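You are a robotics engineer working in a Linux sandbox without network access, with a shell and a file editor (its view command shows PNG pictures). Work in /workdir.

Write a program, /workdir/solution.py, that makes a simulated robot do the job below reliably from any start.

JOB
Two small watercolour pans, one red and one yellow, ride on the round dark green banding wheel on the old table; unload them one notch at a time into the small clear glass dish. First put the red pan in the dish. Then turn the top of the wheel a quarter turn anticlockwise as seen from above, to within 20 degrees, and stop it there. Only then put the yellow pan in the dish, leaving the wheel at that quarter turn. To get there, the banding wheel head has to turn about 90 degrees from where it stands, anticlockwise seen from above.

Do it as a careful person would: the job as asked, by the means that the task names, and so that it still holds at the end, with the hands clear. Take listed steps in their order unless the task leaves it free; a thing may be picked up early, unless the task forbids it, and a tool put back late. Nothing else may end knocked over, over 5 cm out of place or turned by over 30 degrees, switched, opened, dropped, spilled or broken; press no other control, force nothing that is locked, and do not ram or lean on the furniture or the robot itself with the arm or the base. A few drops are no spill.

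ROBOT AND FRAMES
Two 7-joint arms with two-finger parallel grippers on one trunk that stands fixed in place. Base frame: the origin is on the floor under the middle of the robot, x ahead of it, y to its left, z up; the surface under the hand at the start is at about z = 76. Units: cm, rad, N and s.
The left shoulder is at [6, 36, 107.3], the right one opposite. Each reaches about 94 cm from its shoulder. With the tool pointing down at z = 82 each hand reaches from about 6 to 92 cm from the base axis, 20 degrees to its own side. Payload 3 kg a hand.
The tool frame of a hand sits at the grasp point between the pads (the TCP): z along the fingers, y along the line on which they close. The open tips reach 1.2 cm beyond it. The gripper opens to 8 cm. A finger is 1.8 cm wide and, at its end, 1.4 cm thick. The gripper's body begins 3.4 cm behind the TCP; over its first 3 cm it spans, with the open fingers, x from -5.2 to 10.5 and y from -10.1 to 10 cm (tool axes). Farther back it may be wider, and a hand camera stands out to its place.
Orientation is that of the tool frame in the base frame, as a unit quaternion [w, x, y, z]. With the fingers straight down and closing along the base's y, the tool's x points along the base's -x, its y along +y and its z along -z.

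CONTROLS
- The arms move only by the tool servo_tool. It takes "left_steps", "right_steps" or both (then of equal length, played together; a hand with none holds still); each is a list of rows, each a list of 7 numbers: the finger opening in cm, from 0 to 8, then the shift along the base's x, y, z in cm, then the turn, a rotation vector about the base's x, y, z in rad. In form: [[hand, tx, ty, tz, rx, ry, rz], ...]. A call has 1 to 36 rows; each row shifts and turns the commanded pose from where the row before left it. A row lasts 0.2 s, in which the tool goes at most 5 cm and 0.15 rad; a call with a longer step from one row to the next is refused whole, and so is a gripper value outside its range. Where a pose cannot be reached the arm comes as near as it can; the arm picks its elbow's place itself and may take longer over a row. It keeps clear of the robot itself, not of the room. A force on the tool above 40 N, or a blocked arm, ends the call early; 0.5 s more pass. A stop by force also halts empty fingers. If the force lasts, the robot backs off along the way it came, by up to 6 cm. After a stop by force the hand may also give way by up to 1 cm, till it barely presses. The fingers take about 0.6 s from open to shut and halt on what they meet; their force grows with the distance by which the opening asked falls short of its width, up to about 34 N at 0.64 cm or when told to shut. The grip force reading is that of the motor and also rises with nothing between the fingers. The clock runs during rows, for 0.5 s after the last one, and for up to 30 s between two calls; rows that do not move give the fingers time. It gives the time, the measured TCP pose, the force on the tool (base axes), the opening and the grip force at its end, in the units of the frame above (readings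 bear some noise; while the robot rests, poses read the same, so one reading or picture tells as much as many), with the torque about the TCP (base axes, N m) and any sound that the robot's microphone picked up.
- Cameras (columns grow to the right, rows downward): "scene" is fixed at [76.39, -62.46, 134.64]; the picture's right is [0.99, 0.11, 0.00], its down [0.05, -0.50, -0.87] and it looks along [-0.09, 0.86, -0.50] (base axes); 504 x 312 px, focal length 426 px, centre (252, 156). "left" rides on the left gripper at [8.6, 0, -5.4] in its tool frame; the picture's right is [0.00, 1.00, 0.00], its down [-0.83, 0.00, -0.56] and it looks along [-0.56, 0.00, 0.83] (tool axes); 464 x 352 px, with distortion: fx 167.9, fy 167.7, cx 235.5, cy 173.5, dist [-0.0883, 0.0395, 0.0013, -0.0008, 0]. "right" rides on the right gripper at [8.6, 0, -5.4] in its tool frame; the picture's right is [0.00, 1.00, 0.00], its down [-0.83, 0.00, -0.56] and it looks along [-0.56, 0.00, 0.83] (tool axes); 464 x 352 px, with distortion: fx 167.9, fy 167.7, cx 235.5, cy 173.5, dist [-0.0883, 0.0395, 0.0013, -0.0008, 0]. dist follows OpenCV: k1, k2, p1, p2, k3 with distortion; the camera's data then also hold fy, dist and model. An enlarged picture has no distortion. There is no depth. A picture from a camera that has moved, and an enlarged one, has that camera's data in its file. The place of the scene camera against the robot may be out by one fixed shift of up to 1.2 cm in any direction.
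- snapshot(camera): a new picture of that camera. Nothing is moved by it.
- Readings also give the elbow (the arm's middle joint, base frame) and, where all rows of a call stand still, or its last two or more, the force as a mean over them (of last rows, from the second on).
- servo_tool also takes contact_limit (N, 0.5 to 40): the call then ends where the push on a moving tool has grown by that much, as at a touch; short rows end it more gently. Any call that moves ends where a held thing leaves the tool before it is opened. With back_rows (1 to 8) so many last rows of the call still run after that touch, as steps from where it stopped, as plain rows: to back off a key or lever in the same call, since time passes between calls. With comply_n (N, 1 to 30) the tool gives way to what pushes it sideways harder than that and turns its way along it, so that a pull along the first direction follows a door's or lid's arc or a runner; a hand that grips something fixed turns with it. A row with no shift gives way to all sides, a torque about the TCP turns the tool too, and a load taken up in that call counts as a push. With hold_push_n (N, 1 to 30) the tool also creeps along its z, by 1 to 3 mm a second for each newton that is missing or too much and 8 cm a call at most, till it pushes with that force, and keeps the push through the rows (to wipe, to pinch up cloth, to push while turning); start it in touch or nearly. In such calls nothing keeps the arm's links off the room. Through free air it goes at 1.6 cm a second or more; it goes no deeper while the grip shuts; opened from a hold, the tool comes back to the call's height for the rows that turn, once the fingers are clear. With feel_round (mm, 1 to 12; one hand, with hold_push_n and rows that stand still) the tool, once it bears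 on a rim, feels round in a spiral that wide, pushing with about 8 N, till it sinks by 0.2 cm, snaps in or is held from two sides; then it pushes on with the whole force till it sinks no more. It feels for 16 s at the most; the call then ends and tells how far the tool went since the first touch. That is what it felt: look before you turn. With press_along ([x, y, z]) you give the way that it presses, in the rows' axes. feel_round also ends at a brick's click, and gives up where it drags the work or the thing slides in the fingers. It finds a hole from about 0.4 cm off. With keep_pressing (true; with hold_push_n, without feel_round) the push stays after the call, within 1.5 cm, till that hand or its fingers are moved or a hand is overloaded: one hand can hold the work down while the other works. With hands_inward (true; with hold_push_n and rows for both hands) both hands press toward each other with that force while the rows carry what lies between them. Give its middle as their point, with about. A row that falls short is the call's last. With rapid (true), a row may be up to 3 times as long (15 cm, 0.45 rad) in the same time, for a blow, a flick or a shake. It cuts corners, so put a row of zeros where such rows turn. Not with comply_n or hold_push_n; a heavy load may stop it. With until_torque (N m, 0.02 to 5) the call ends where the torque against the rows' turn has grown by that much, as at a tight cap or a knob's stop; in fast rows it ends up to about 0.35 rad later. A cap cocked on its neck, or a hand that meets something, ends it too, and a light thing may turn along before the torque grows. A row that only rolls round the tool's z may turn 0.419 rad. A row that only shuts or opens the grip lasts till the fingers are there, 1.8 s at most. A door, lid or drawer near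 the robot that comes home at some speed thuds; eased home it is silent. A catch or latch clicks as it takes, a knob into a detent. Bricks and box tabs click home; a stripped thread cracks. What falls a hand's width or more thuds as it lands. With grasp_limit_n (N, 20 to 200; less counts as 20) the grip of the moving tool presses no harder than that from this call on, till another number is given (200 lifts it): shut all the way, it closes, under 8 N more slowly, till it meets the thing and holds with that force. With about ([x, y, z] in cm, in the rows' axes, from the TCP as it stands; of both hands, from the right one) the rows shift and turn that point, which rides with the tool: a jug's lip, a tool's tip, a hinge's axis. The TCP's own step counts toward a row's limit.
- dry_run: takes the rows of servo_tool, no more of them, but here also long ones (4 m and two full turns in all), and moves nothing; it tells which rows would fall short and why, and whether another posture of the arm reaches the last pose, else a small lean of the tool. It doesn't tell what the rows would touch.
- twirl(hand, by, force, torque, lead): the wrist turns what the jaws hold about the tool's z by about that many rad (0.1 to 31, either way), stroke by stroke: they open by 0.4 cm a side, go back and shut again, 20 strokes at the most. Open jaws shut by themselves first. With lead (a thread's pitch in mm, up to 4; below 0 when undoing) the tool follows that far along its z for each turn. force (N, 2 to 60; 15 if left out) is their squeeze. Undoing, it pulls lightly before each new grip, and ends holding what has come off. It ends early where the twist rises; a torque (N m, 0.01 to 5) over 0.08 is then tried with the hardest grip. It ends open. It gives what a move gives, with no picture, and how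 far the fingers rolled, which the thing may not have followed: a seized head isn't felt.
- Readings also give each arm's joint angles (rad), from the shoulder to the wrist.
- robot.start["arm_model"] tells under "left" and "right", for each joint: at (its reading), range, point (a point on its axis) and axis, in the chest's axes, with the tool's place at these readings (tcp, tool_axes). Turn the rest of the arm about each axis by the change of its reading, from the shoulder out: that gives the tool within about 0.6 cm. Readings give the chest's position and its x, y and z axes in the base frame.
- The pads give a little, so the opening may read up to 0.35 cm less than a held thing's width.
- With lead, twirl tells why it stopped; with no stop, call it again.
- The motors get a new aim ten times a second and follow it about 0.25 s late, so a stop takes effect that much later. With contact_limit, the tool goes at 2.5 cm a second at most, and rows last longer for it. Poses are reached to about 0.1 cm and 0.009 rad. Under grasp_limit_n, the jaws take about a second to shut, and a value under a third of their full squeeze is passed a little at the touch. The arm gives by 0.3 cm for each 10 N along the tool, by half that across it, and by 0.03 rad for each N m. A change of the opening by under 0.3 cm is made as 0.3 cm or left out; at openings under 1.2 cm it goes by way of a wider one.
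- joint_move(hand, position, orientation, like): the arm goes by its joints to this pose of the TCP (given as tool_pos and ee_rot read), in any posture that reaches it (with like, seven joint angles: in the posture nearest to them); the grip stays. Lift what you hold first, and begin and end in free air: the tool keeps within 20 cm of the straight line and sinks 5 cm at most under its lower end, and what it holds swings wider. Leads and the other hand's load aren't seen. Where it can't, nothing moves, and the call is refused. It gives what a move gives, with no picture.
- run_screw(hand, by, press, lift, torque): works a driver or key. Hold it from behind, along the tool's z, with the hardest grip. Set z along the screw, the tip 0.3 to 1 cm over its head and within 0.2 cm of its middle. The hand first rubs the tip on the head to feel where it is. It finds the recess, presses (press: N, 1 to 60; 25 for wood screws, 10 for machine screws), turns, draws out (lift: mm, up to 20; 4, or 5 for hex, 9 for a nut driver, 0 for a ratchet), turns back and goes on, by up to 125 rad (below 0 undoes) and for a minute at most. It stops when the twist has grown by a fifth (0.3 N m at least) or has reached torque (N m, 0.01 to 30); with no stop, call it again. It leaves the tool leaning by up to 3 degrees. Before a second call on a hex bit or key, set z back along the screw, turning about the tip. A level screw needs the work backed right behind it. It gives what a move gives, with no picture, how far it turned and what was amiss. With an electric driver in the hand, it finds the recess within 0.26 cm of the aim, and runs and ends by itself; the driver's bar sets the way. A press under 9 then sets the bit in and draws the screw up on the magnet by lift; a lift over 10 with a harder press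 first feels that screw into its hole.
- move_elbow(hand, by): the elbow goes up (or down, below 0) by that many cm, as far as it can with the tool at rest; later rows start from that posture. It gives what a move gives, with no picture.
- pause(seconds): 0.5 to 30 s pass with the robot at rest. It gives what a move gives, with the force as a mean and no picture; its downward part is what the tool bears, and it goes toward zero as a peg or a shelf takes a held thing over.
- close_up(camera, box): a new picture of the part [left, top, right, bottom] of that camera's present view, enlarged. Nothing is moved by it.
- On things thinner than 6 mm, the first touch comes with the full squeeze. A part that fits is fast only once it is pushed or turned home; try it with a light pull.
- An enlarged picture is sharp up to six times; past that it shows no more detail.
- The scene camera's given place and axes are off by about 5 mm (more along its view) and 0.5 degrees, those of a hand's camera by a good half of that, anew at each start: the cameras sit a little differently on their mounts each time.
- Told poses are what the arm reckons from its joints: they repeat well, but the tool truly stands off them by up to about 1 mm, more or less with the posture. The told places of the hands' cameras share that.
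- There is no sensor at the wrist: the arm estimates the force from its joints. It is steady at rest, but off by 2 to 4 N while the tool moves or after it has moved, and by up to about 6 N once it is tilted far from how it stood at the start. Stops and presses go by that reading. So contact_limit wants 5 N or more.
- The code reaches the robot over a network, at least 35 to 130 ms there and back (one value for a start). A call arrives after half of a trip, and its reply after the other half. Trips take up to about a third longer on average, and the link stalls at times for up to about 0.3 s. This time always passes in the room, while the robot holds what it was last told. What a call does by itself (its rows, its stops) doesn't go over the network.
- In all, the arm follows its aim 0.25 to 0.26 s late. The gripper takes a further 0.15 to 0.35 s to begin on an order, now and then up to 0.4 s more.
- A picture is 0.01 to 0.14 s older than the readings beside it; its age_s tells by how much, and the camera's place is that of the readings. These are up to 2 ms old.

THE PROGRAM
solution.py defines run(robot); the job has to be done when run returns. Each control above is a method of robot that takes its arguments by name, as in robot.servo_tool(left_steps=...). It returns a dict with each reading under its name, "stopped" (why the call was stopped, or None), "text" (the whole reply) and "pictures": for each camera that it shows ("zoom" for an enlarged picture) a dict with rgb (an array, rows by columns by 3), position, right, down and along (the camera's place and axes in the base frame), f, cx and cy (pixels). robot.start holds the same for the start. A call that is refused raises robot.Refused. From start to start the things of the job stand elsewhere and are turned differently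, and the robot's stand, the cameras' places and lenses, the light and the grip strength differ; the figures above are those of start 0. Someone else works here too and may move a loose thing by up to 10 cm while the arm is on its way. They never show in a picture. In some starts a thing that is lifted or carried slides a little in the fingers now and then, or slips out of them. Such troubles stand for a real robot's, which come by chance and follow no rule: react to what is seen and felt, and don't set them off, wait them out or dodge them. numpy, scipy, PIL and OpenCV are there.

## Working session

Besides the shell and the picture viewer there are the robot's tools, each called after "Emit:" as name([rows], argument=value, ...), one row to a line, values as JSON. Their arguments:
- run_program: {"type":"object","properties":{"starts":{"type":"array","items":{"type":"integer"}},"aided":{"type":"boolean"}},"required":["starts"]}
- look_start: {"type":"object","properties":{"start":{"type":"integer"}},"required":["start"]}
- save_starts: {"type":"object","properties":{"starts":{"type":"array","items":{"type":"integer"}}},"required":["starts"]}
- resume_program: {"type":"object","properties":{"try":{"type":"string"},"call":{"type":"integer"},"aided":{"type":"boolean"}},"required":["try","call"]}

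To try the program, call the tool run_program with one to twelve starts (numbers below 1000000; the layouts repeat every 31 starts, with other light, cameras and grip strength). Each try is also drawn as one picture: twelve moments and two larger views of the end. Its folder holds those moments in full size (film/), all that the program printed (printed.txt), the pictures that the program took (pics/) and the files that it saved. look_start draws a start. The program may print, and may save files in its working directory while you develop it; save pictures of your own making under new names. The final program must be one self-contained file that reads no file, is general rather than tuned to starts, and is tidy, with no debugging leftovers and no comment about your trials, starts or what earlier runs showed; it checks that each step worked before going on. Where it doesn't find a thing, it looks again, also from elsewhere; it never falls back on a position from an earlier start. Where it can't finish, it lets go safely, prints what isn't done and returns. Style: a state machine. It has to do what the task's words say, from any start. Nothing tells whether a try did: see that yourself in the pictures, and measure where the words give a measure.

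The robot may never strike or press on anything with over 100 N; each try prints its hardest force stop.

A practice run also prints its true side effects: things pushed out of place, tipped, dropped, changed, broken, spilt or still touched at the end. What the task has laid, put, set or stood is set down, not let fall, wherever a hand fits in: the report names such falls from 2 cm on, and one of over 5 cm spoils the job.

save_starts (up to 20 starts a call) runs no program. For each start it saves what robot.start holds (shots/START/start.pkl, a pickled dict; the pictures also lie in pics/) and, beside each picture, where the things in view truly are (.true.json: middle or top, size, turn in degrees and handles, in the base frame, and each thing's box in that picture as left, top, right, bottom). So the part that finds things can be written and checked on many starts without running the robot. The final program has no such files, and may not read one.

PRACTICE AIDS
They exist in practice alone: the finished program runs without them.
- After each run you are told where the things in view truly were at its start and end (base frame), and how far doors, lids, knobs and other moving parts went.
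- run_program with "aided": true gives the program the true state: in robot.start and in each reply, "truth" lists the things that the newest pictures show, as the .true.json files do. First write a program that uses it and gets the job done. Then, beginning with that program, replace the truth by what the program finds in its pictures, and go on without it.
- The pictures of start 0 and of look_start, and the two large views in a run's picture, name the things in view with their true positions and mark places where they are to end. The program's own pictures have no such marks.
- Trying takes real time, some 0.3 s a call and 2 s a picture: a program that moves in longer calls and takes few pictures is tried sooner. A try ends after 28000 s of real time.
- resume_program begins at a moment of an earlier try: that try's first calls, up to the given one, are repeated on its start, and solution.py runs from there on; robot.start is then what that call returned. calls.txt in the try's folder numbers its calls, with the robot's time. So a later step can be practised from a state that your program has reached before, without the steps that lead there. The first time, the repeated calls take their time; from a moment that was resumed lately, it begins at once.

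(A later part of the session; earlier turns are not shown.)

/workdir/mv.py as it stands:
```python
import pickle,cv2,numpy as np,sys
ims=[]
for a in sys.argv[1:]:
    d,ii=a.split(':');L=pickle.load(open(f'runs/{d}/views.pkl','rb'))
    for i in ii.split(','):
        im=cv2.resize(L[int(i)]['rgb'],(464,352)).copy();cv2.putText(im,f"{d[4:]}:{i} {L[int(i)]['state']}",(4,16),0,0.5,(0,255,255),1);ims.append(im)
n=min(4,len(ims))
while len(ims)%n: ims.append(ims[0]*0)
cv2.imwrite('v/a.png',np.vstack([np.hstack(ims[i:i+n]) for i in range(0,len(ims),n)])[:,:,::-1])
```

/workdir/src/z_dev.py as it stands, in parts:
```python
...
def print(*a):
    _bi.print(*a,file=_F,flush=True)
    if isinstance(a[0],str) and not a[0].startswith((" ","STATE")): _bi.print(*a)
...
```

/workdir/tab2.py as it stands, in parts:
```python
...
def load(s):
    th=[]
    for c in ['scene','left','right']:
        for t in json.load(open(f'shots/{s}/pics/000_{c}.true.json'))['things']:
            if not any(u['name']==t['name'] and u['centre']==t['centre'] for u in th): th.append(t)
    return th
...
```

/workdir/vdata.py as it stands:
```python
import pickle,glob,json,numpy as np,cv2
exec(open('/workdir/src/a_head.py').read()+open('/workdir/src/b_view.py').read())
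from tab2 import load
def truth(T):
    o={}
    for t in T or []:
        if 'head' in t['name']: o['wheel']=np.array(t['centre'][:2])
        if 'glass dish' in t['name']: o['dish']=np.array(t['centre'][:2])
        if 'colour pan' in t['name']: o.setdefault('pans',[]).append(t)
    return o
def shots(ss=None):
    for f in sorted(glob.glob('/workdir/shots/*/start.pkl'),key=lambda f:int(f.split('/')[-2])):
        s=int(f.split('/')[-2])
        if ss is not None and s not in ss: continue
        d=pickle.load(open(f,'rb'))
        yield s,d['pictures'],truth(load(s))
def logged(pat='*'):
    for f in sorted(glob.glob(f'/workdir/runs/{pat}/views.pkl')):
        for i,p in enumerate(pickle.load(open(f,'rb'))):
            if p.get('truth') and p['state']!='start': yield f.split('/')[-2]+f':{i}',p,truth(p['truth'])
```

```bash
cd /workdir && cat inhand.py && python3 summ.py 014 && python3 inhand.py 014 && python3 inhand.py 013; python3 - <<'E'
import pickle,numpy as np
d=pickle.load(open('/workdir/shots/0/start.pkl','rb'))
m=d['arm_model']['left'];print(np.round(m['range'],2),np.round(m['at'],2))
E
```

```text
from vdata import *
import sys
last=None
for pat in sys.argv[1:]:
  for n,p,T in logged(pat):
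    if p['state'] not in('carry','place'): continue
    h=min(('left','right'),key=lambda h:np.linalg.norm(np.array(p['tool'][h+'_tool_pos'])-p['position']))
    w,x,y,z=p['tool'][h+'_ee_rot'];R=Rotation.from_quat([x,y,z,w]).as_matrix();tcp=np.array(p['tool'][h+'_tool_pos'])
    for t in T.get('pans',[]):
        d=R.T@(t['centre']-tcp)
        if np.linalg.norm(d)<3:
            if n.split(':')[0]!=last: last=n.split(':')[0];print('\n'+last,end=' ')
            print(f"({d[0]:.1f},{d[2]:.1f})",end=' ')
014_start26 GCPC turn turn GCPC finis
      mv l 124.3 [66.47, -6.85, 79.41] w 3.08 F [1.2, 1.7, 0.6] stopped in row 6 (left hand): the force on the tool changed by as much as was asked; the commanded pose now li 
014_start27 GCPC turn turn GCPC finis
014_start28 GCPC turn turn GCPC finis
014_start29 grasp carry place carry place confi turn turn GCPC finis
014_start30 GCPC turn turn GCPC finis
[[-2.86  2.86]
 [-1.73  1.73]
 [-2.86  2.86]
 [ 0.1   3.04]
 [-2.86  2.86]
 [-0.58  3.12]
 [-3.65  2.08]] [ 0.08 -0.35  0.13  2.44  0.05  1.05  0.18]
```

```bash
cd /workdir && python3 inhand.py '01[0134]*'; echo; sed -n '/STATE carry/,/STATE confirm/p' runs/014_start29/log.txt | cut -c1-260 | head -50
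```

```text
010_start10 (0.2,1.2) (0.2,1.2) (0.5,1.4) (0.6,1.4) 
010_start11 (0.1,1.1) (0.2,1.0) (0.2,1.1) (0.2,1.0) 
010_start2 (0.4,1.6) (0.4,1.6) (0.5,1.0) (0.4,1.1) 
010_start5 (0.0,1.0) (0.0,1.0) (0.2,1.1) (0.1,1.2) 
010_start6 (0.6,1.1) (0.5,1.1) (0.7,1.2) (0.7,1.2) 
010_start9 (0.2,1.0) (0.1,1.0) (0.0,1.6) (-0.1,1.5) 
011_start12 (0.0,1.0) (-0.0,1.1) (0.1,1.5) (0.2,1.7) 
011_start13 (-0.2,1.0) (-0.2,1.0) (-0.2,0.9) (-0.2,1.0) 
011_start14 (-0.1,0.9) (-0.0,0.9) (-0.1,0.9) (-0.1,1.2) (-0.1,0.9) (-0.1,1.0) 
011_start15 (0.0,1.1) (0.0,1.1) (0.6,1.0) (0.6,1.1) 
011_start16 (0.1,1.0) (0.2,1.1) (0.4,1.0) (0.3,1.1) 
011_start17 (0.1,1.0) (0.1,1.1) (0.2,1.1) (0.1,1.1) 
011_start18 (0.1,0.9) (0.1,0.9) (0.0,1.0) (0.1,1.0) 
011_start19 (0.1,1.2) (0.1,1.2) (0.0,0.9) (-0.0,1.1) 
013_start0 (0.6,1.2) (0.5,1.3) (0.4,0.8) (0.3,0.8) 
013_start1 (0.3,1.1) (0.3,1.1) (0.1,1.0) (0.2,1.0) 
013_start3 (-0.1,0.7) (-0.1,0.8) (-0.1,0.7) (-0.0,0.8) 
013_start4 (0.1,1.0) (0.1,1.0) (0.0,0.8) (-0.0,0.8) 
013_start7 (-0.1,0.8) (-0.1,0.8) (-0.1,0.9) (-0.1,0.8) 
013_start8 (-0.1,0.8) (-0.1,0.7) (0.2,0.9) (0.2,0.9) 
014_start26 (0.2,1.4) (0.2,1.4) (0.2,1.4) (0.3,1.4) 
014_start27 (0.0,0.8) (-0.0,0.8) (-0.2,0.9) (-0.2,0.9) 
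014_start28 (0.0,0.8) (0.0,0.8) (0.2,1.0) (0.1,1.0) 
014_start29 (-0.1,0.9) (-0.1,0.9) (-0.1,0.9) (-0.0,0.9) (-0.4,1.1) (-0.4,1.2) 
014_start30 (-0.1,0.9) (-0.1,0.9) (-0.1,0.8) (-0.1,0.9) 
STATE carry red turned 0.0 wheel [81.91 17.91] dish [70.93 -1.59] pan (array([80.1 , 14.07]), 63, 85.0, np.float32(0.77))
  mv l 44.2 [72.2, -1.59, 89.49] w 3.12 F [0.4, -1.6, 0.3]  
  PIC 11 [('pan', [72.3, -1.6, 88.6], 0.0, 0), ('dish', [71.0, -1.4, 78.1], 7.0, 0), ('head', [82.0, 18.0, 84.3], -0.2, None), ('pan', [84.7, 19.6, 85.5], 140.0, 0)]
STATE place red turned 0.0 wheel [81.91 17.91] dish [70.75 -1.48] pan (array([80.1 , 14.07]), 63, 85.0, np.float32(0.77))
  mv l 47.7 [72.03, -1.49, 89.52] w 3.12 F [-0.7, -0.9, -1.0]  
  mv l 50.3 [72.0, -1.51, 83.11] w 3.12 F [-0.5, -0.3, 0.5]  
  PIC 12 [('pan', [72.1, -1.5, 82.2], 0.0, 0), ('dish', [71.0, -1.4, 78.1], 7.0, 0), ('head', [82.0, 18.0, 84.3], -0.2, None), ('pan', [84.7, 19.6, 85.5], 140.0, 0)]
  LOW None 0.28998554
  mv l 52.6 [71.99, -1.53, 89.56] w 3.12 F [0.9, -0.5, -0.3]  
STATE carry red turned 0.0 wheel [81.91 17.91] dish [70.75 -1.48] pan (array([80.1 , 14.07]), 63, 85.0, np.float32(0.77))
  mv l 56.0 [71.99, -1.53, 89.55] w 3.12 F [0.8, -0.5, -0.3]  
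  PIC 13 [('pan', [72.1, -1.5, 88.6], 0.0, 0), ('dish', [71.0, -1.4, 78.1], 7.0, 0), ('head', [82.0, 18.0, 84.3], -0.2, None), ('pan', [84.7, 19.6, 85.5], 140.0, 0)]
STATE place red turned 0.0 wheel [81.91 17.91] dish [70.72 -1.47] pan (array([80.1 , 14.07]), 63, 85.0, np.float32(0.77))
  mv l 59.6 [72.04, -1.41, 89.45] w 3.12 F [-0.5, -0.6, 0.6]  
  mv l 62.2 [71.95, -1.43, 83.24] w 3.12 F [-1.1, -1.4, 1.0]  
  PIC 14 [('pan', [72.0, -1.4, 82.3], 0.0, 0), ('dish', [71.0, -1.4, 78.1], 7.0, 0), ('head', [82.0, 18.0, 84.3], -0.2, None), ('pan', [84.7, 19.6, 85.5], 140.0, 0)]
  LOW [70.37402291 -1.30701873  0.94864341] 0.3515962
  mv l 65.3 [71.93, -1.49, 79.08] w 3.12 F [-0.9, -1.5, 0.8]  
  mv l 66.3 [71.95, -1.43, 78.62] w 3.12 F [-1.5, 0.2, 0.0]  
  mv l 67.7 [71.94, -1.41, 78.64] w 3.72 F [0.2, -1.2, -0.4]  
  mv l 69.7 [71.96, -1.51, 81.59] w 3.72 F [-0.2, -1.4, -0.8]  
  mv l 72.1 [71.94, -1.46, 89.59] w 3.72 F [-0.9, -0.3, -0.9]  
STATE confirm red turned 0.0 wheel [81.91 17.91] dish [70.72 -1.47] pan (array([80.1 , 14.07]), 63, 85.0, np.float32(0.77))
STATE carry yellow turned 89.4 wheel [81.91 17.91] dish [70.9  -1.41] pan (array([80.33, 20.63]), 139, 85.0, np.float32(0.84))
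  mv l 118.2 [69.26, -0.8, 89.54] w 2.11 F [-0.9, -0.7, 0.2]  
  PIC 20 [('pan', [72.0, -1.4, 77.1], 0.0, 0), ('dish', [71.0, -1.4, 78.1], 7.0, 0), ('head', [82.0, 18.0, 84.3], 89.9, None), ('pan', [69.6, -0.9, 88.4], -110.0, 13)]
STATE place yellow turned 89.4 wheel [81.91 17.91] dish [70.81 -1.41] pan (array([80.33, 20.63]), 139, 85.0, np.float32(0.84))
  mv l 121.2 [69.12, -0.83, 89.54] w 2.11 F [-0.5, -0.7, -0.2]  
  mv l 123.8 [69.1, -0.82, 83.16] w 2.11 F [-0.4, -1.6, 1.1]  
  PIC 21 [('pan', [72.0, -1.4, 77.1], 0.0, 0), ('dish', [71.0, -1.4, 78.1], 7.0, 0), ('head', [82.0, 18.0, 84.3], 89.9, None), ('pan', [69.5, -0.9, 82.0], -110.0, 13)]
  LOW [71.06402291 -1.49701873  1.00484496] 0.52115864
  mv l 126.7 [69.11, -0.8, 79.21] w 2.11 F [-0.2, -2.0, 0.4]  
  mv l 128.5 [69.24, -0.87, 79.02] w 2.11 F [-0.2, -0.5, 4.5]  
  mv l 129.5 [69.21, -0.89, 78.97] w 2.11 F [-0.4, -0.2, 11.3]  
  mv l 130.5 [69.17, -0.89, 78.92] w 2.11 F [-0.9, -1.2, 14.0]  
  mv l 133.0 [69.17, -0.86, 78.98] w 2.7 F [-0.2, -0.7, 0.6]  
  mv l 135.0 [68.98, -0.8, 81.06] w 2.7 F [0.7, -1.9, -1.8]  
  mv l 137.3 [68.97, -0.8, 89.51] w 2.7 F [-0.1, -1.6, -1.5]  
STATE confirm yellow turned 89.4 wheel [81.91 17.91] dish [70.81 -1.41] pan (array([80.33, 20.63]), 139, 85.0, np.float32(0.84))
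```

```bash
cd /workdir && python3 - <<'E'
import pickle,numpy as np
for s in (0,5):
  d=pickle.load(open(f'/workdir/shots/{s}/start.pkl','rb'))
  for h in('left','right'):
    m=d['arm_model'][h];print(h,np.round(m['range'],2).tolist(),np.round(m['at'],2),'\n',np.round(m['axis'],2).tolist(),d[h+'_tool_pos'],d[h+'_ee_rot'])
E
cat t_pan3.py; grep -n "STATE\|PIC" runs/012_start20/log.txt | tail -14 | cut -c1-250
```

```text
left [[-2.86, 2.86], [-1.73, 1.73], [-2.86, 2.86], [0.1, 3.04], [-2.86, 2.86], [-0.58, 3.12], [-3.65, 2.08]] [ 0.08 -0.35  0.13  2.44  0.05  1.05  0.18] 
 [[0.0, 0.0, -1.0], [0.08, 1.0, 0.0], [0.34, -0.03, -0.94], [0.2, 0.98, 0.04], [-0.85, 0.15, 0.5], [0.18, 0.98, -0.0], [-0.0, 0.0, 1.0]] [48.33, 26.54, 107.16] [0.0, 0.0, 1.0, 0.0]
right [[-2.86, 2.86], [-1.73, 1.73], [-2.86, 2.86], [0.1, 3.04], [-2.86, 2.86], [-0.58, 3.12], [-3.65, 2.08]] [ 0.25 -0.01  0.07  2.11  0.    1.04  0.32] 
 [[0.0, 0.0, 1.0], [-0.25, 0.97, 0.0], [-0.01, -0.0, 1.0], [-0.31, 0.95, -0.0], [0.82, 0.27, -0.5], [-0.31, 0.95, 0.0], [-0.0, -0.0, -1.0]] [57.26, -19.1, 106.06] [0.0, 0.001, 1.0, 0.0]
left [[-2.86, 2.86], [-1.73, 1.73], [-2.86, 2.86], [0.1, 3.04], [-2.86, 2.86], [-0.58, 3.12], [-3.65, 2.08]] [ 0.08 -0.11  0.05  2.03  0.01  1.23  0.13] 
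 [[0.0, 0.0, -1.0], [0.08, 1.0, 0.0], [0.11, -0.01, -0.99], [0.13, 0.99, 0.01], [-0.93, 0.12, 0.34], [0.13, 0.99, 0.0], [-0.0, -0.0, 1.0]] [57.97, 28.92, 113.78] [0.0, 0.001, 1.0, 0.0]
right [[-2.86, 2.86], [-1.73, 1.73], [-2.86, 2.86], [0.1, 3.04], [-2.86, 2.86], [-0.58, 3.12], [-3.65, 2.08]] [ 0.12 -0.22  0.13  2.15  0.03  1.21  0.24] 
 [[0.0, 0.0, 1.0], [-0.12, 0.99, 0.0], [-0.22, -0.03, 0.98], [-0.24, 0.97, -0.03], [0.91, 0.22, -0.35], [-0.23, 0.97, -0.0], [-0.0, -0.0, -1.0]] [53.23, -23.59, 113.43] [0.0, 0.001, 1.0, 0.0]
from vdata import *
import time,sys
exec(open('/workdir/src/b_vision.py').read())
# score distributions of true paints and of rivals, for several contrasts (views as told, so loose tolerance)
D=[d for pat in sys.argv[1].split() for d in logged(pat)]
for con in map(float,sys.argv[2:]):
  for F in PAINTS.values(): F.contrast=con
  good=[];bad=[]
  for n,p,T in D:
    v=View(p);P=T.get('pans',[])
    if p['state'] in('place',) or '008_start5' in n: continue
    for base,c,r in((85,T.get('wheel'),9.15),(76.6,T.get('dish'),4.2),(76,T.get('dish'),13)):
        if c is None or abs(v.project(at(c,base))-[232,176]).max()>(200 if base==85 else 100): continue
        here=[t for t in P if abs(t['centre'][2]-.5-base)<2 and distance(t['centre'],c)<r]
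        fs=[(f,col) for col,F in PAINTS.items() for f in F.fits(v,base,c,r)]
        for t in here:
            if abs(v.project(t['centre'])-[232,176]).max()<160 and base!=76 and t['tilt']<5: good.append((max([f[0] for f,_ in fs if distance(f[1],t['centre'])<2.2],default=0),n,p['state']))
        bad+=[(f[0],n,col,base) for f,col in fs if all(distance(f[1],t['centre'])>2.8 for t in here)]
  print(con,len(good),'low true',[(round(float(g[0]),2),)+g[1:] for g in sorted(good)[:7]]);print('   high rival',[(round(float(g[0]),2),)+g[1:] for g in sorted(bad)[::-1][:6]])
93:  PIC 21 [('pan', [72.3, -13.9, 77.1], 99.0, 0), ('dish', [71.0, -14.3, 78.1], 51.0, 0), ('head', [87.0, 8.0, 84.3], 88.8, None), ('pan', [74.2, -7.4, 76.5], 104.0, 180)]
94:STATE grasp yellow turned 89.4 wheel [86.94  8.12] dish [ 70.79 -14.12] pan (array([74.14, -7.14]), 11, 76.0, np.float32(0.5))
98:  PIC 22 [('pan', [72.3, -13.9, 77.1], 99.0, 0), ('dish', [71.0, -14.3, 78.1], 51.0, 0), ('head', [87.0, 8.0, 84.3], 88.8, None), ('pan', [74.2, -7.4, 76.5], 104.0, 180)]
104:STATE carry yellow turned 89.4 wheel [86.94  8.12] dish [ 70.79 -14.12] pan (array([74.14, -7.14]), 11, 76.0, np.float32(0.5))
106:  PIC 23 [('pan', [72.3, -13.9, 77.1], 99.0, 0), ('dish', [71.0, -14.3, 78.1], 51.0, 0), ('head', [87.0, 8.0, 84.3], 88.8, None), ('pan', [69.1, -14.4, 88.7], 109.0, 171)]
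107:STATE place yellow turned 89.4 wheel [86.94  8.12] dish [ 70.76 -14.18] pan (array([74.14, -7.14]), 11, 76.0, np.float32(0.5))
110:  PIC 24 [('pan', [72.3, -13.9, 77.1], 99.0, 0), ('dish', [71.0, -14.3, 78.1], 51.0, 0), ('head', [87.0, 8.0, 84.3], 88.8, None), ('pan', [69.1, -14.5, 82.4], 109.0, 171)]
117:STATE confirm yellow turned 89.4 wheel [86.94  8.12] dish [ 70.76 -14.18] pan (array([74.14, -7.14]), 11, 76.0, np.float32(0.5))
119:  PIC 25 [('pan', [72.2, -13.8, 77.1], 98.0, 0), ('dish', [70.7, -14.0, 78.1], 48.0, 0), ('head', [87.0, 8.0, 84.3], 88.8, None), ('pan', [68.8, -14.4, 77.6], 109.0, 161)]
120:STATE locate yellow turned 89.4 wheel [86.94  8.12] dish [ 70.41 -13.9 ] pan (array([74.14, -7.14]), 11, 76.0, np.float32(0.5))
122:  PIC 26 [('pan', [72.2, -13.8, 77.1], 98.0, 0), ('dish', [70.7, -14.0, 78.1], 48.0, 0), ('head', [87.0, 8.0, 84.3], 88.8, None), ('pan', [68.8, -14.4, 77.6], 109.0, 161)]
124:  PIC 27 [('pan', [72.2, -13.8, 77.1], 98.0, 0), ('dish', [70.7, -14.0, 78.1], 48.0, 0), ('head', [87.0, 8.0, 84.3], 88.8, None), ('pan', [68.8, -14.4, 77.6], 109.0, 161)]
126:  PIC 28 [('pan', [72.2, -13.8, 77.1], 98.0, 0), ('dish', [70.7, -14.0, 78.1], 48.0, 0), ('head', [87.0, 8.0, 84.3], 88.8, None), ('pan', [68.8, -14.4, 77.6], 109.0, 161)]
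127:STATE give_up yellow turned 89.4 wheel [86.94  8.12] dish [ 70.41 -13.9 ] pan None
```

```bash
cd /workdir && python3 mv.py 012_start20:21,26,27,29 012_start25:11,12,20,21 && cp -r src src_v1
```

```text
Traceback (most recent call last):
  File "/workdir/mv.py", line 6, in <module>
    im=cv2.resize(L[int(i)]['rgb'],(464,352)).copy();cv2.putText(im,f"{d[4:]}:{i} {L[int(i)]['state']}",(4,16),0,0.5,(0,255,255),1);ims.append(im)
                  ~^^^^^^^^
IndexError: list index out of range
```

View /workdir/v/a.png

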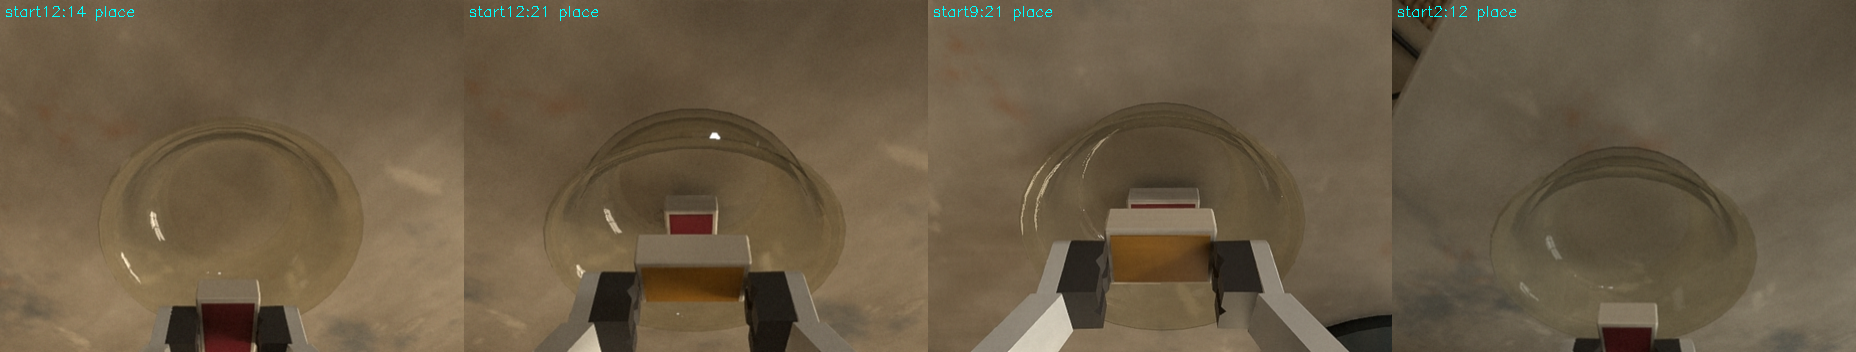

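```bash
cd /workdir && cp -r src src_v1; python3 mv.py 012_start20:21,25,26,27 012_start25:11,12,13,20
```

```text
(no output)
```

View /workdir/v/a.png

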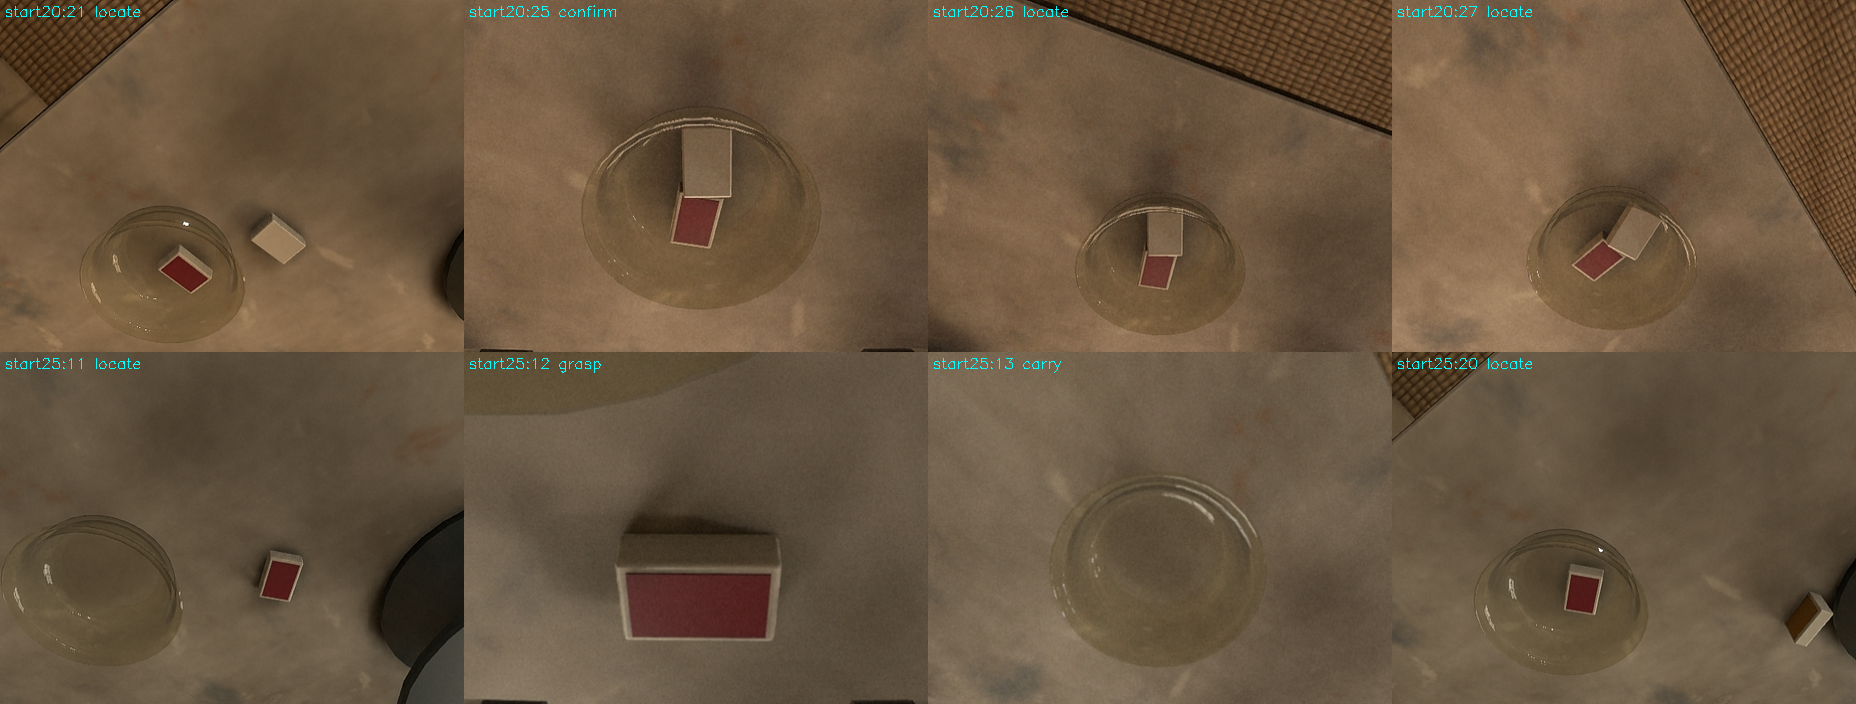

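```bash
cd /workdir && for s in 25 21; do echo == $s; sed -n '/STATE grasp/,$p' runs/012_start$s/log.txt | grep -v "^  mv.*\]  $" | cut -c1-230; done; ls runs/012_start25; tail -5 runs/012_start25/printed.txt
```

```text
== 25
STATE grasp red turned 0.0 wheel [81.98 13.06] dish [66.91 -8.29] pan (array([79.51, 15.87]), 166, 85.0, np.float32(0.81))
  PIC 10 [('pan', [79.5, 15.8, 85.5], -104.0, 0), ('dish', [66.9, -8.5, 78.1], -170.0, 0), ('head', [82.0, 13.0, 84.3], 0.0, None), ('pan', [88.5, 12.3, 85.5], 126.0, 0)]
STATE carry red turned 0.0 wheel [81.98 13.06] dish [66.91 -8.29] pan (array([79.51, 15.87]), 166, 85.0, np.float32(0.81))
  mv l 44.4 [71.45, -1.84, 89.44] w 0.0 F [1.3, 0.3, 1.7] injected drop 
The red pan slipped out of the fingers.
STATE locate red turned 0.0 wheel [81.98 13.06] dish [66.91 -8.29] pan (array([79.51, 15.87]), 166, 85.0, np.float32(0.81))
  PIC 11 [('pan', [72.8, 1.0, 76.5], -132.0, 0), ('dish', [66.9, -8.5, 78.1], -170.0, 0), ('head', [82.0, 13.0, 84.3], -0.0, None), ('pan', [88.5, 12.3, 85.5], 126.0, 0)]
STATE grasp red turned 0.0 wheel [81.98 13.06] dish [66.91 -8.29] pan (array([72.81,  1.09]), 138, 76.0, np.float32(0.81))
  PIC 12 [('pan', [72.8, 1.0, 76.5], -132.0, 0), ('dish', [66.9, -8.5, 78.1], -170.0, 0), ('head', [82.0, 13.0, 84.3], -0.0, None), ('pan', [88.5, 12.3, 85.5], 126.0, 0)]
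STATE carry red turned 0.0 wheel [81.98 13.06] dish [66.91 -8.29] pan (array([72.81,  1.09]), 138, 76.0, np.float32(0.81))
  PIC 13 [('pan', [67.7, -7.5, 88.6], -136.0, 1), ('dish', [66.9, -8.5, 78.1], -170.0, 0), ('head', [82.0, 13.0, 84.3], -0.0, None), ('pan', [88.5, 12.3, 85.5], 126.0, 0)]
STATE place red turned 0.0 wheel [81.98 13.06] dish [66.8  -8.38] pan (array([72.81,  1.09]), 138, 76.0, np.float32(0.81))
  PIC 14 [('pan', [67.5, -7.6, 82.4], -136.0, 0), ('dish', [66.9, -8.5, 78.1], -170.0, 0), ('head', [82.0, 13.0, 84.3], -0.0, None), ('pan', [88.5, 12.3, 85.5], 126.0, 0)]
  LOW [66.980822   -8.31957295  1.02810078] 0.5371019
STATE confirm red turned 0.0 wheel [81.98 13.06] dish [66.8  -8.38] pan (array([72.81,  1.09]), 138, 76.0, np.float32(0.81))
  PIC 15 [('pan', [67.5, -7.7, 77.1], -135.0, 0), ('dish', [66.9, -8.4, 78.1], -170.0, 0), ('head', [82.0, 13.0, 84.3], -0.0, None), ('pan', [88.5, 12.3, 85.5], 126.0, 0)]
  PIC 16 [('pan', [67.5, -7.7, 77.1], -135.0, 0), ('dish', [66.9, -8.4, 78.1], -170.0, 0), ('head', [82.0, 13.0, 84.3], -0.0, None), ('pan', [88.5, 12.3, 85.5], 126.0, 0)]
STATE turn yellow turned -0.6 wheel [81.98 13.06] dish [66.93 -8.2 ] pan (array([72.81,  1.09]), 138, 76.0, np.float32(0.81))
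  PIC 17 [('pan', [67.5, -7.7, 77.1], -135.0, 0), ('dish', [66.9, -8.4, 78.1], -170.0, 0), ('head', [82.0, 13.0, 84.3], -0.0, None), ('pan', [88.5, 12.3, 85.5], 126.0, 0)]
  mv l 109.9 [78.76, 19.24, 86.23] w 0.0 F [1.1, -0.1, 0.8] stopped in row 14 (left hand): the force on the tool changed by as much as was asked; the commanded pose now l 
  PIC 18 [('pan', [67.5, -7.7, 77.1], -135.0, 0), ('dish', [66.9, -8.4, 78.1], -170.0, 0), ('head', [82.0, 13.0, 84.3], 90.0, None), ('pan', [82.7, 19.5, 85.5], -144.0, 0)]
STATE turn yellow turned 88.6 wheel [81.98 13.06] dish [66.93 -8.2 ] pan (array([72.81,  1.09]), 138, 76.0, np.float32(0.81))
STATE grasp yellow turned 88.6 wheel [81.98 13.06] dish [66.93 -8.2 ] pan (array([82.7 , 19.58]), 126, 85.0, np.float32(0.83))
  PIC 19 [('pan', [67.5, -7.7, 77.1], -135.0, 0), ('dish', [66.9, -8.4, 78.1], -170.0, 0), ('head', [82.0, 13.0, 84.3], 90.0, None), ('pan', [82.7, 19.5, 85.5], -144.0, 0)]
STATE carry yellow turned 88.6 wheel [81.98 13.06] dish [66.93 -8.2 ] pan (array([82.7 , 19.58]), 126, 85.0, np.float32(0.83))
  mv l 142.2 [68.68, -5.12, 89.41] w 0.0 F [1.2, -1.0, 2.9] injected drop 
The yellow pan slipped out of the fingers.
STATE locate yellow turned 88.6 wheel [81.98 13.06] dish [66.93 -8.2 ] pan (array([82.7 , 19.58]), 126, 85.0, np.float32(0.83))
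  PIC 20 [('pan', [67.5, -7.7, 77.1], -135.0, 0), ('dish', [66.9, -8.4, 78.1], -170.0, 0), ('head', [82.0, 13.0, 84.3], 90.0, None), ('pan', [78.2, 4.0, 77.1], 126.0, 90)]
STATE grasp yellow turned 88.6 wheel [81.98 13.06] dish [66.93 -8.2 ] pan (array([77.82,  3.86]), 115, 76.0, np.float32(0.53))
STATE fetch yellow turned 88.6 wheel [81.98 13.06] dish [66.93 -8.2 ] pan (array([77.82,  3.86]), 115, 76.0, np.float32(0.53))
STATE give_up yellow turned 88.6 wheel [81.98 13.06] dish [66.93 -8.2 ] pan (array([77.82,  3.86]), 115, 76.0, np.float32(0.53))
Stopped because the yellow pan is out of reach. Not done: put the yellow pan in the dish.
== 21
STATE grasp red turned 0.0 wheel [82.02 12.95] dish [70.07 -9.29] pan (array([77.2 , 12.93]), 0, 85.0, np.float32(0.81))
  PIC 10 [('pan', [77.2, 13.0, 85.5], -90.0, 0), ('dish', [69.9, -9.2, 78.1], 80.0, 0), ('head', [82.0, 13.0, 84.3], 0.0, None), ('pan', [88.8, 14.6, 85.5], -175.0, 0)]
STATE carry red turned 0.0 wheel [82.02 12.95] dish [70.07 -9.29] pan (array([77.2 , 12.93]), 0, 85.0, np.float32(0.81))
  mv l 43.8 [74.66, 2.95, 89.44] w 0.0 F [-1.0, 0.9, -0.4] injected drop 
The red pan slipped out of the fingers.
STATE locate red turned 0.0 wheel [82.02 12.95] dish [70.07 -9.29] pan (array([77.2 , 12.93]), 0, 85.0, np.float32(0.81))
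  PIC 11 [('pan', [70.1, 4.5, 76.5], 107.0, 180), ('dish', [69.9, -9.2, 78.1], 80.0, 0), ('head', [82.0, 13.0, 84.3], 0.0, None), ('pan', [88.8, 14.6, 85.5], -175.0, 0)]
STATE grasp red turned 0.0 wheel [82.02 12.95] dish [70.07 -9.29] pan (array([70.14,  4.48]), 16, 76.0, np.float32(0.66))
  PIC 12 [('pan', [70.1, 4.5, 76.5], 107.0, 180), ('dish', [69.9, -9.2, 78.1], 80.0, 0), ('head', [82.0, 13.0, 84.3], 0.0, None), ('pan', [88.8, 14.6, 85.5], -175.0, 0)]
STATE carry red turned 0.0 wheel [82.02 12.95] dish [70.07 -9.29] pan (array([70.14,  4.48]), 16, 76.0, np.float32(0.66))
  PIC 13 [('pan', [70.7, -9.1, 88.4], 103.0, 176), ('dish', [69.9, -9.2, 78.1], 80.0, 0), ('head', [82.0, 13.0, 84.3], 0.0, None), ('pan', [88.8, 14.6, 85.5], -175.0, 0)]
STATE place red turned 0.0 wheel [82.02 12.95] dish [69.92 -9.32] pan (array([70.14,  4.48]), 16, 76.0, np.float32(0.66))
  PIC 14 [('pan', [70.6, -9.2, 82.1], 103.0, 175), ('dish', [69.9, -9.2, 78.1], 80.0, 0), ('head', [82.0, 13.0, 84.3], 0.0, None), ('pan', [88.8, 14.6, 85.5], -175.0, 0)]
  LOW [70.02382933 -9.2643026   0.99418605] 0.5653887
STATE confirm red turned 0.0 wheel [82.02 12.95] dish [69.92 -9.32] pan (array([70.14,  4.48]), 16, 76.0, np.float32(0.66))
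  PIC 15 [('pan', [70.4, -9.2, 77.1], 103.0, 180), ('dish', [69.9, -9.2, 78.1], 80.0, 0), ('head', [82.0, 13.0, 84.3], 0.0, None), ('pan', [88.8, 14.6, 85.5], -175.0, 0)]
  PIC 16 [('pan', [70.4, -9.2, 77.1], 103.0, 180), ('dish', [69.9, -9.2, 78.1], 80.0, 0), ('head', [82.0, 13.0, 84.3], 0.0, None), ('pan', [88.8, 14.6, 85.5], -175.0, 0)]
STATE turn yellow turned 0.6 wheel [82.02 12.95] dish [70.07 -9.29] pan (array([70.14,  4.48]), 16, 76.0, np.float32(0.66))
  PIC 17 [('pan', [70.4, -9.2, 77.1], 103.0, 180), ('dish', [69.9, -9.2, 78.1], 80.0, 0), ('head', [82.0, 13.0, 84.3], 0.0, None), ('pan', [88.8, 14.6, 85.5], -175.0, 0)]
  mv l 109.3 [78.77, 19.11, 86.23] w 0.0 F [-0.5, 0.5, -0.1] stopped in row 14 (left hand): the force on the tool changed by as much as was asked; the commanded pose now l 
  PIC 18 [('pan', [70.4, -9.2, 77.1], 103.0, 180), ('dish', [69.9, -9.2, 78.1], 80.0, 0), ('head', [82.0, 13.0, 84.3], 88.3, None), ('pan', [80.6, 19.8, 85.5], -86.0, 0)]
STATE turn yellow turned 88.6 wheel [82.02 12.95] dish [70.07 -9.29] pan (array([70.14,  4.48]), 16, 76.0, np.float32(0.66))
STATE grasp yellow turned 88.6 wheel [82.02 12.95] dish [70.07 -9.29] pan (array([80.61, 19.85]), 4, 85.0, np.float32(0.8))
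  PIC 19 [('pan', [70.4, -9.2, 77.1], 103.0, 180), ('dish', [69.9, -9.2, 78.1], 80.0, 0), ('head', [82.0, 13.0, 84.3], 88.3, None), ('pan', [80.6, 19.8, 85.5], -86.0, 0)]
STATE carry yellow turned 88.6 wheel [82.02 12.95] dish [70.07 -9.29] pan (array([80.61, 19.85]), 4, 85.0, np.float32(0.8))
  mv l 139.8 [73.11, -0.77, 89.53] w 0.0 F [0.1, 0.8, 0.1] injected drop 
The yellow pan slipped out of the fingers.
STATE locate yellow turned 88.6 wheel [82.02 12.95] dish [70.07 -9.29] pan (array([80.61, 19.85]), 4, 85.0, np.float32(0.8))
  PIC 20 [('pan', [70.4, -9.2, 77.1], 103.0, 180), ('dish', [69.9, -9.2, 78.1], 80.0, 0), ('head', [82.0, 13.0, 84.3], 88.3, None), ('pan', [74.3, 2.4, 76.5], -109.0, 0)]
STATE grasp yellow turned 88.6 wheel [82.02 12.95] dish [70.07 -9.29] pan (array([74.37,  2.38]), 161, 76.0, np.float32(0.84))
STATE fetch yellow turned 88.6 wheel [82.02 12.95] dish [70.07 -9.29] pan (array([74.37,  2.38]), 161, 76.0, np.float32(0.84))
STATE give_up yellow turned 88.6 wheel [82.02 12.95] dish [70.07 -9.29] pan (array([74.37,  2.38]), 161, 76.0, np.float32(0.84))
Stopped because the yellow pan is out of reach. Not done: put the yellow pan in the dish.
calls.txt
film
film.png
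log.txt
pics
printed.txt
solution.py
views.pkl
The red pan slipped out of the fingers.
The yellow pan slipped out of the fingers.
Stopped because the yellow pan is out of reach. Not done: put the yellow pan in the dish.
```

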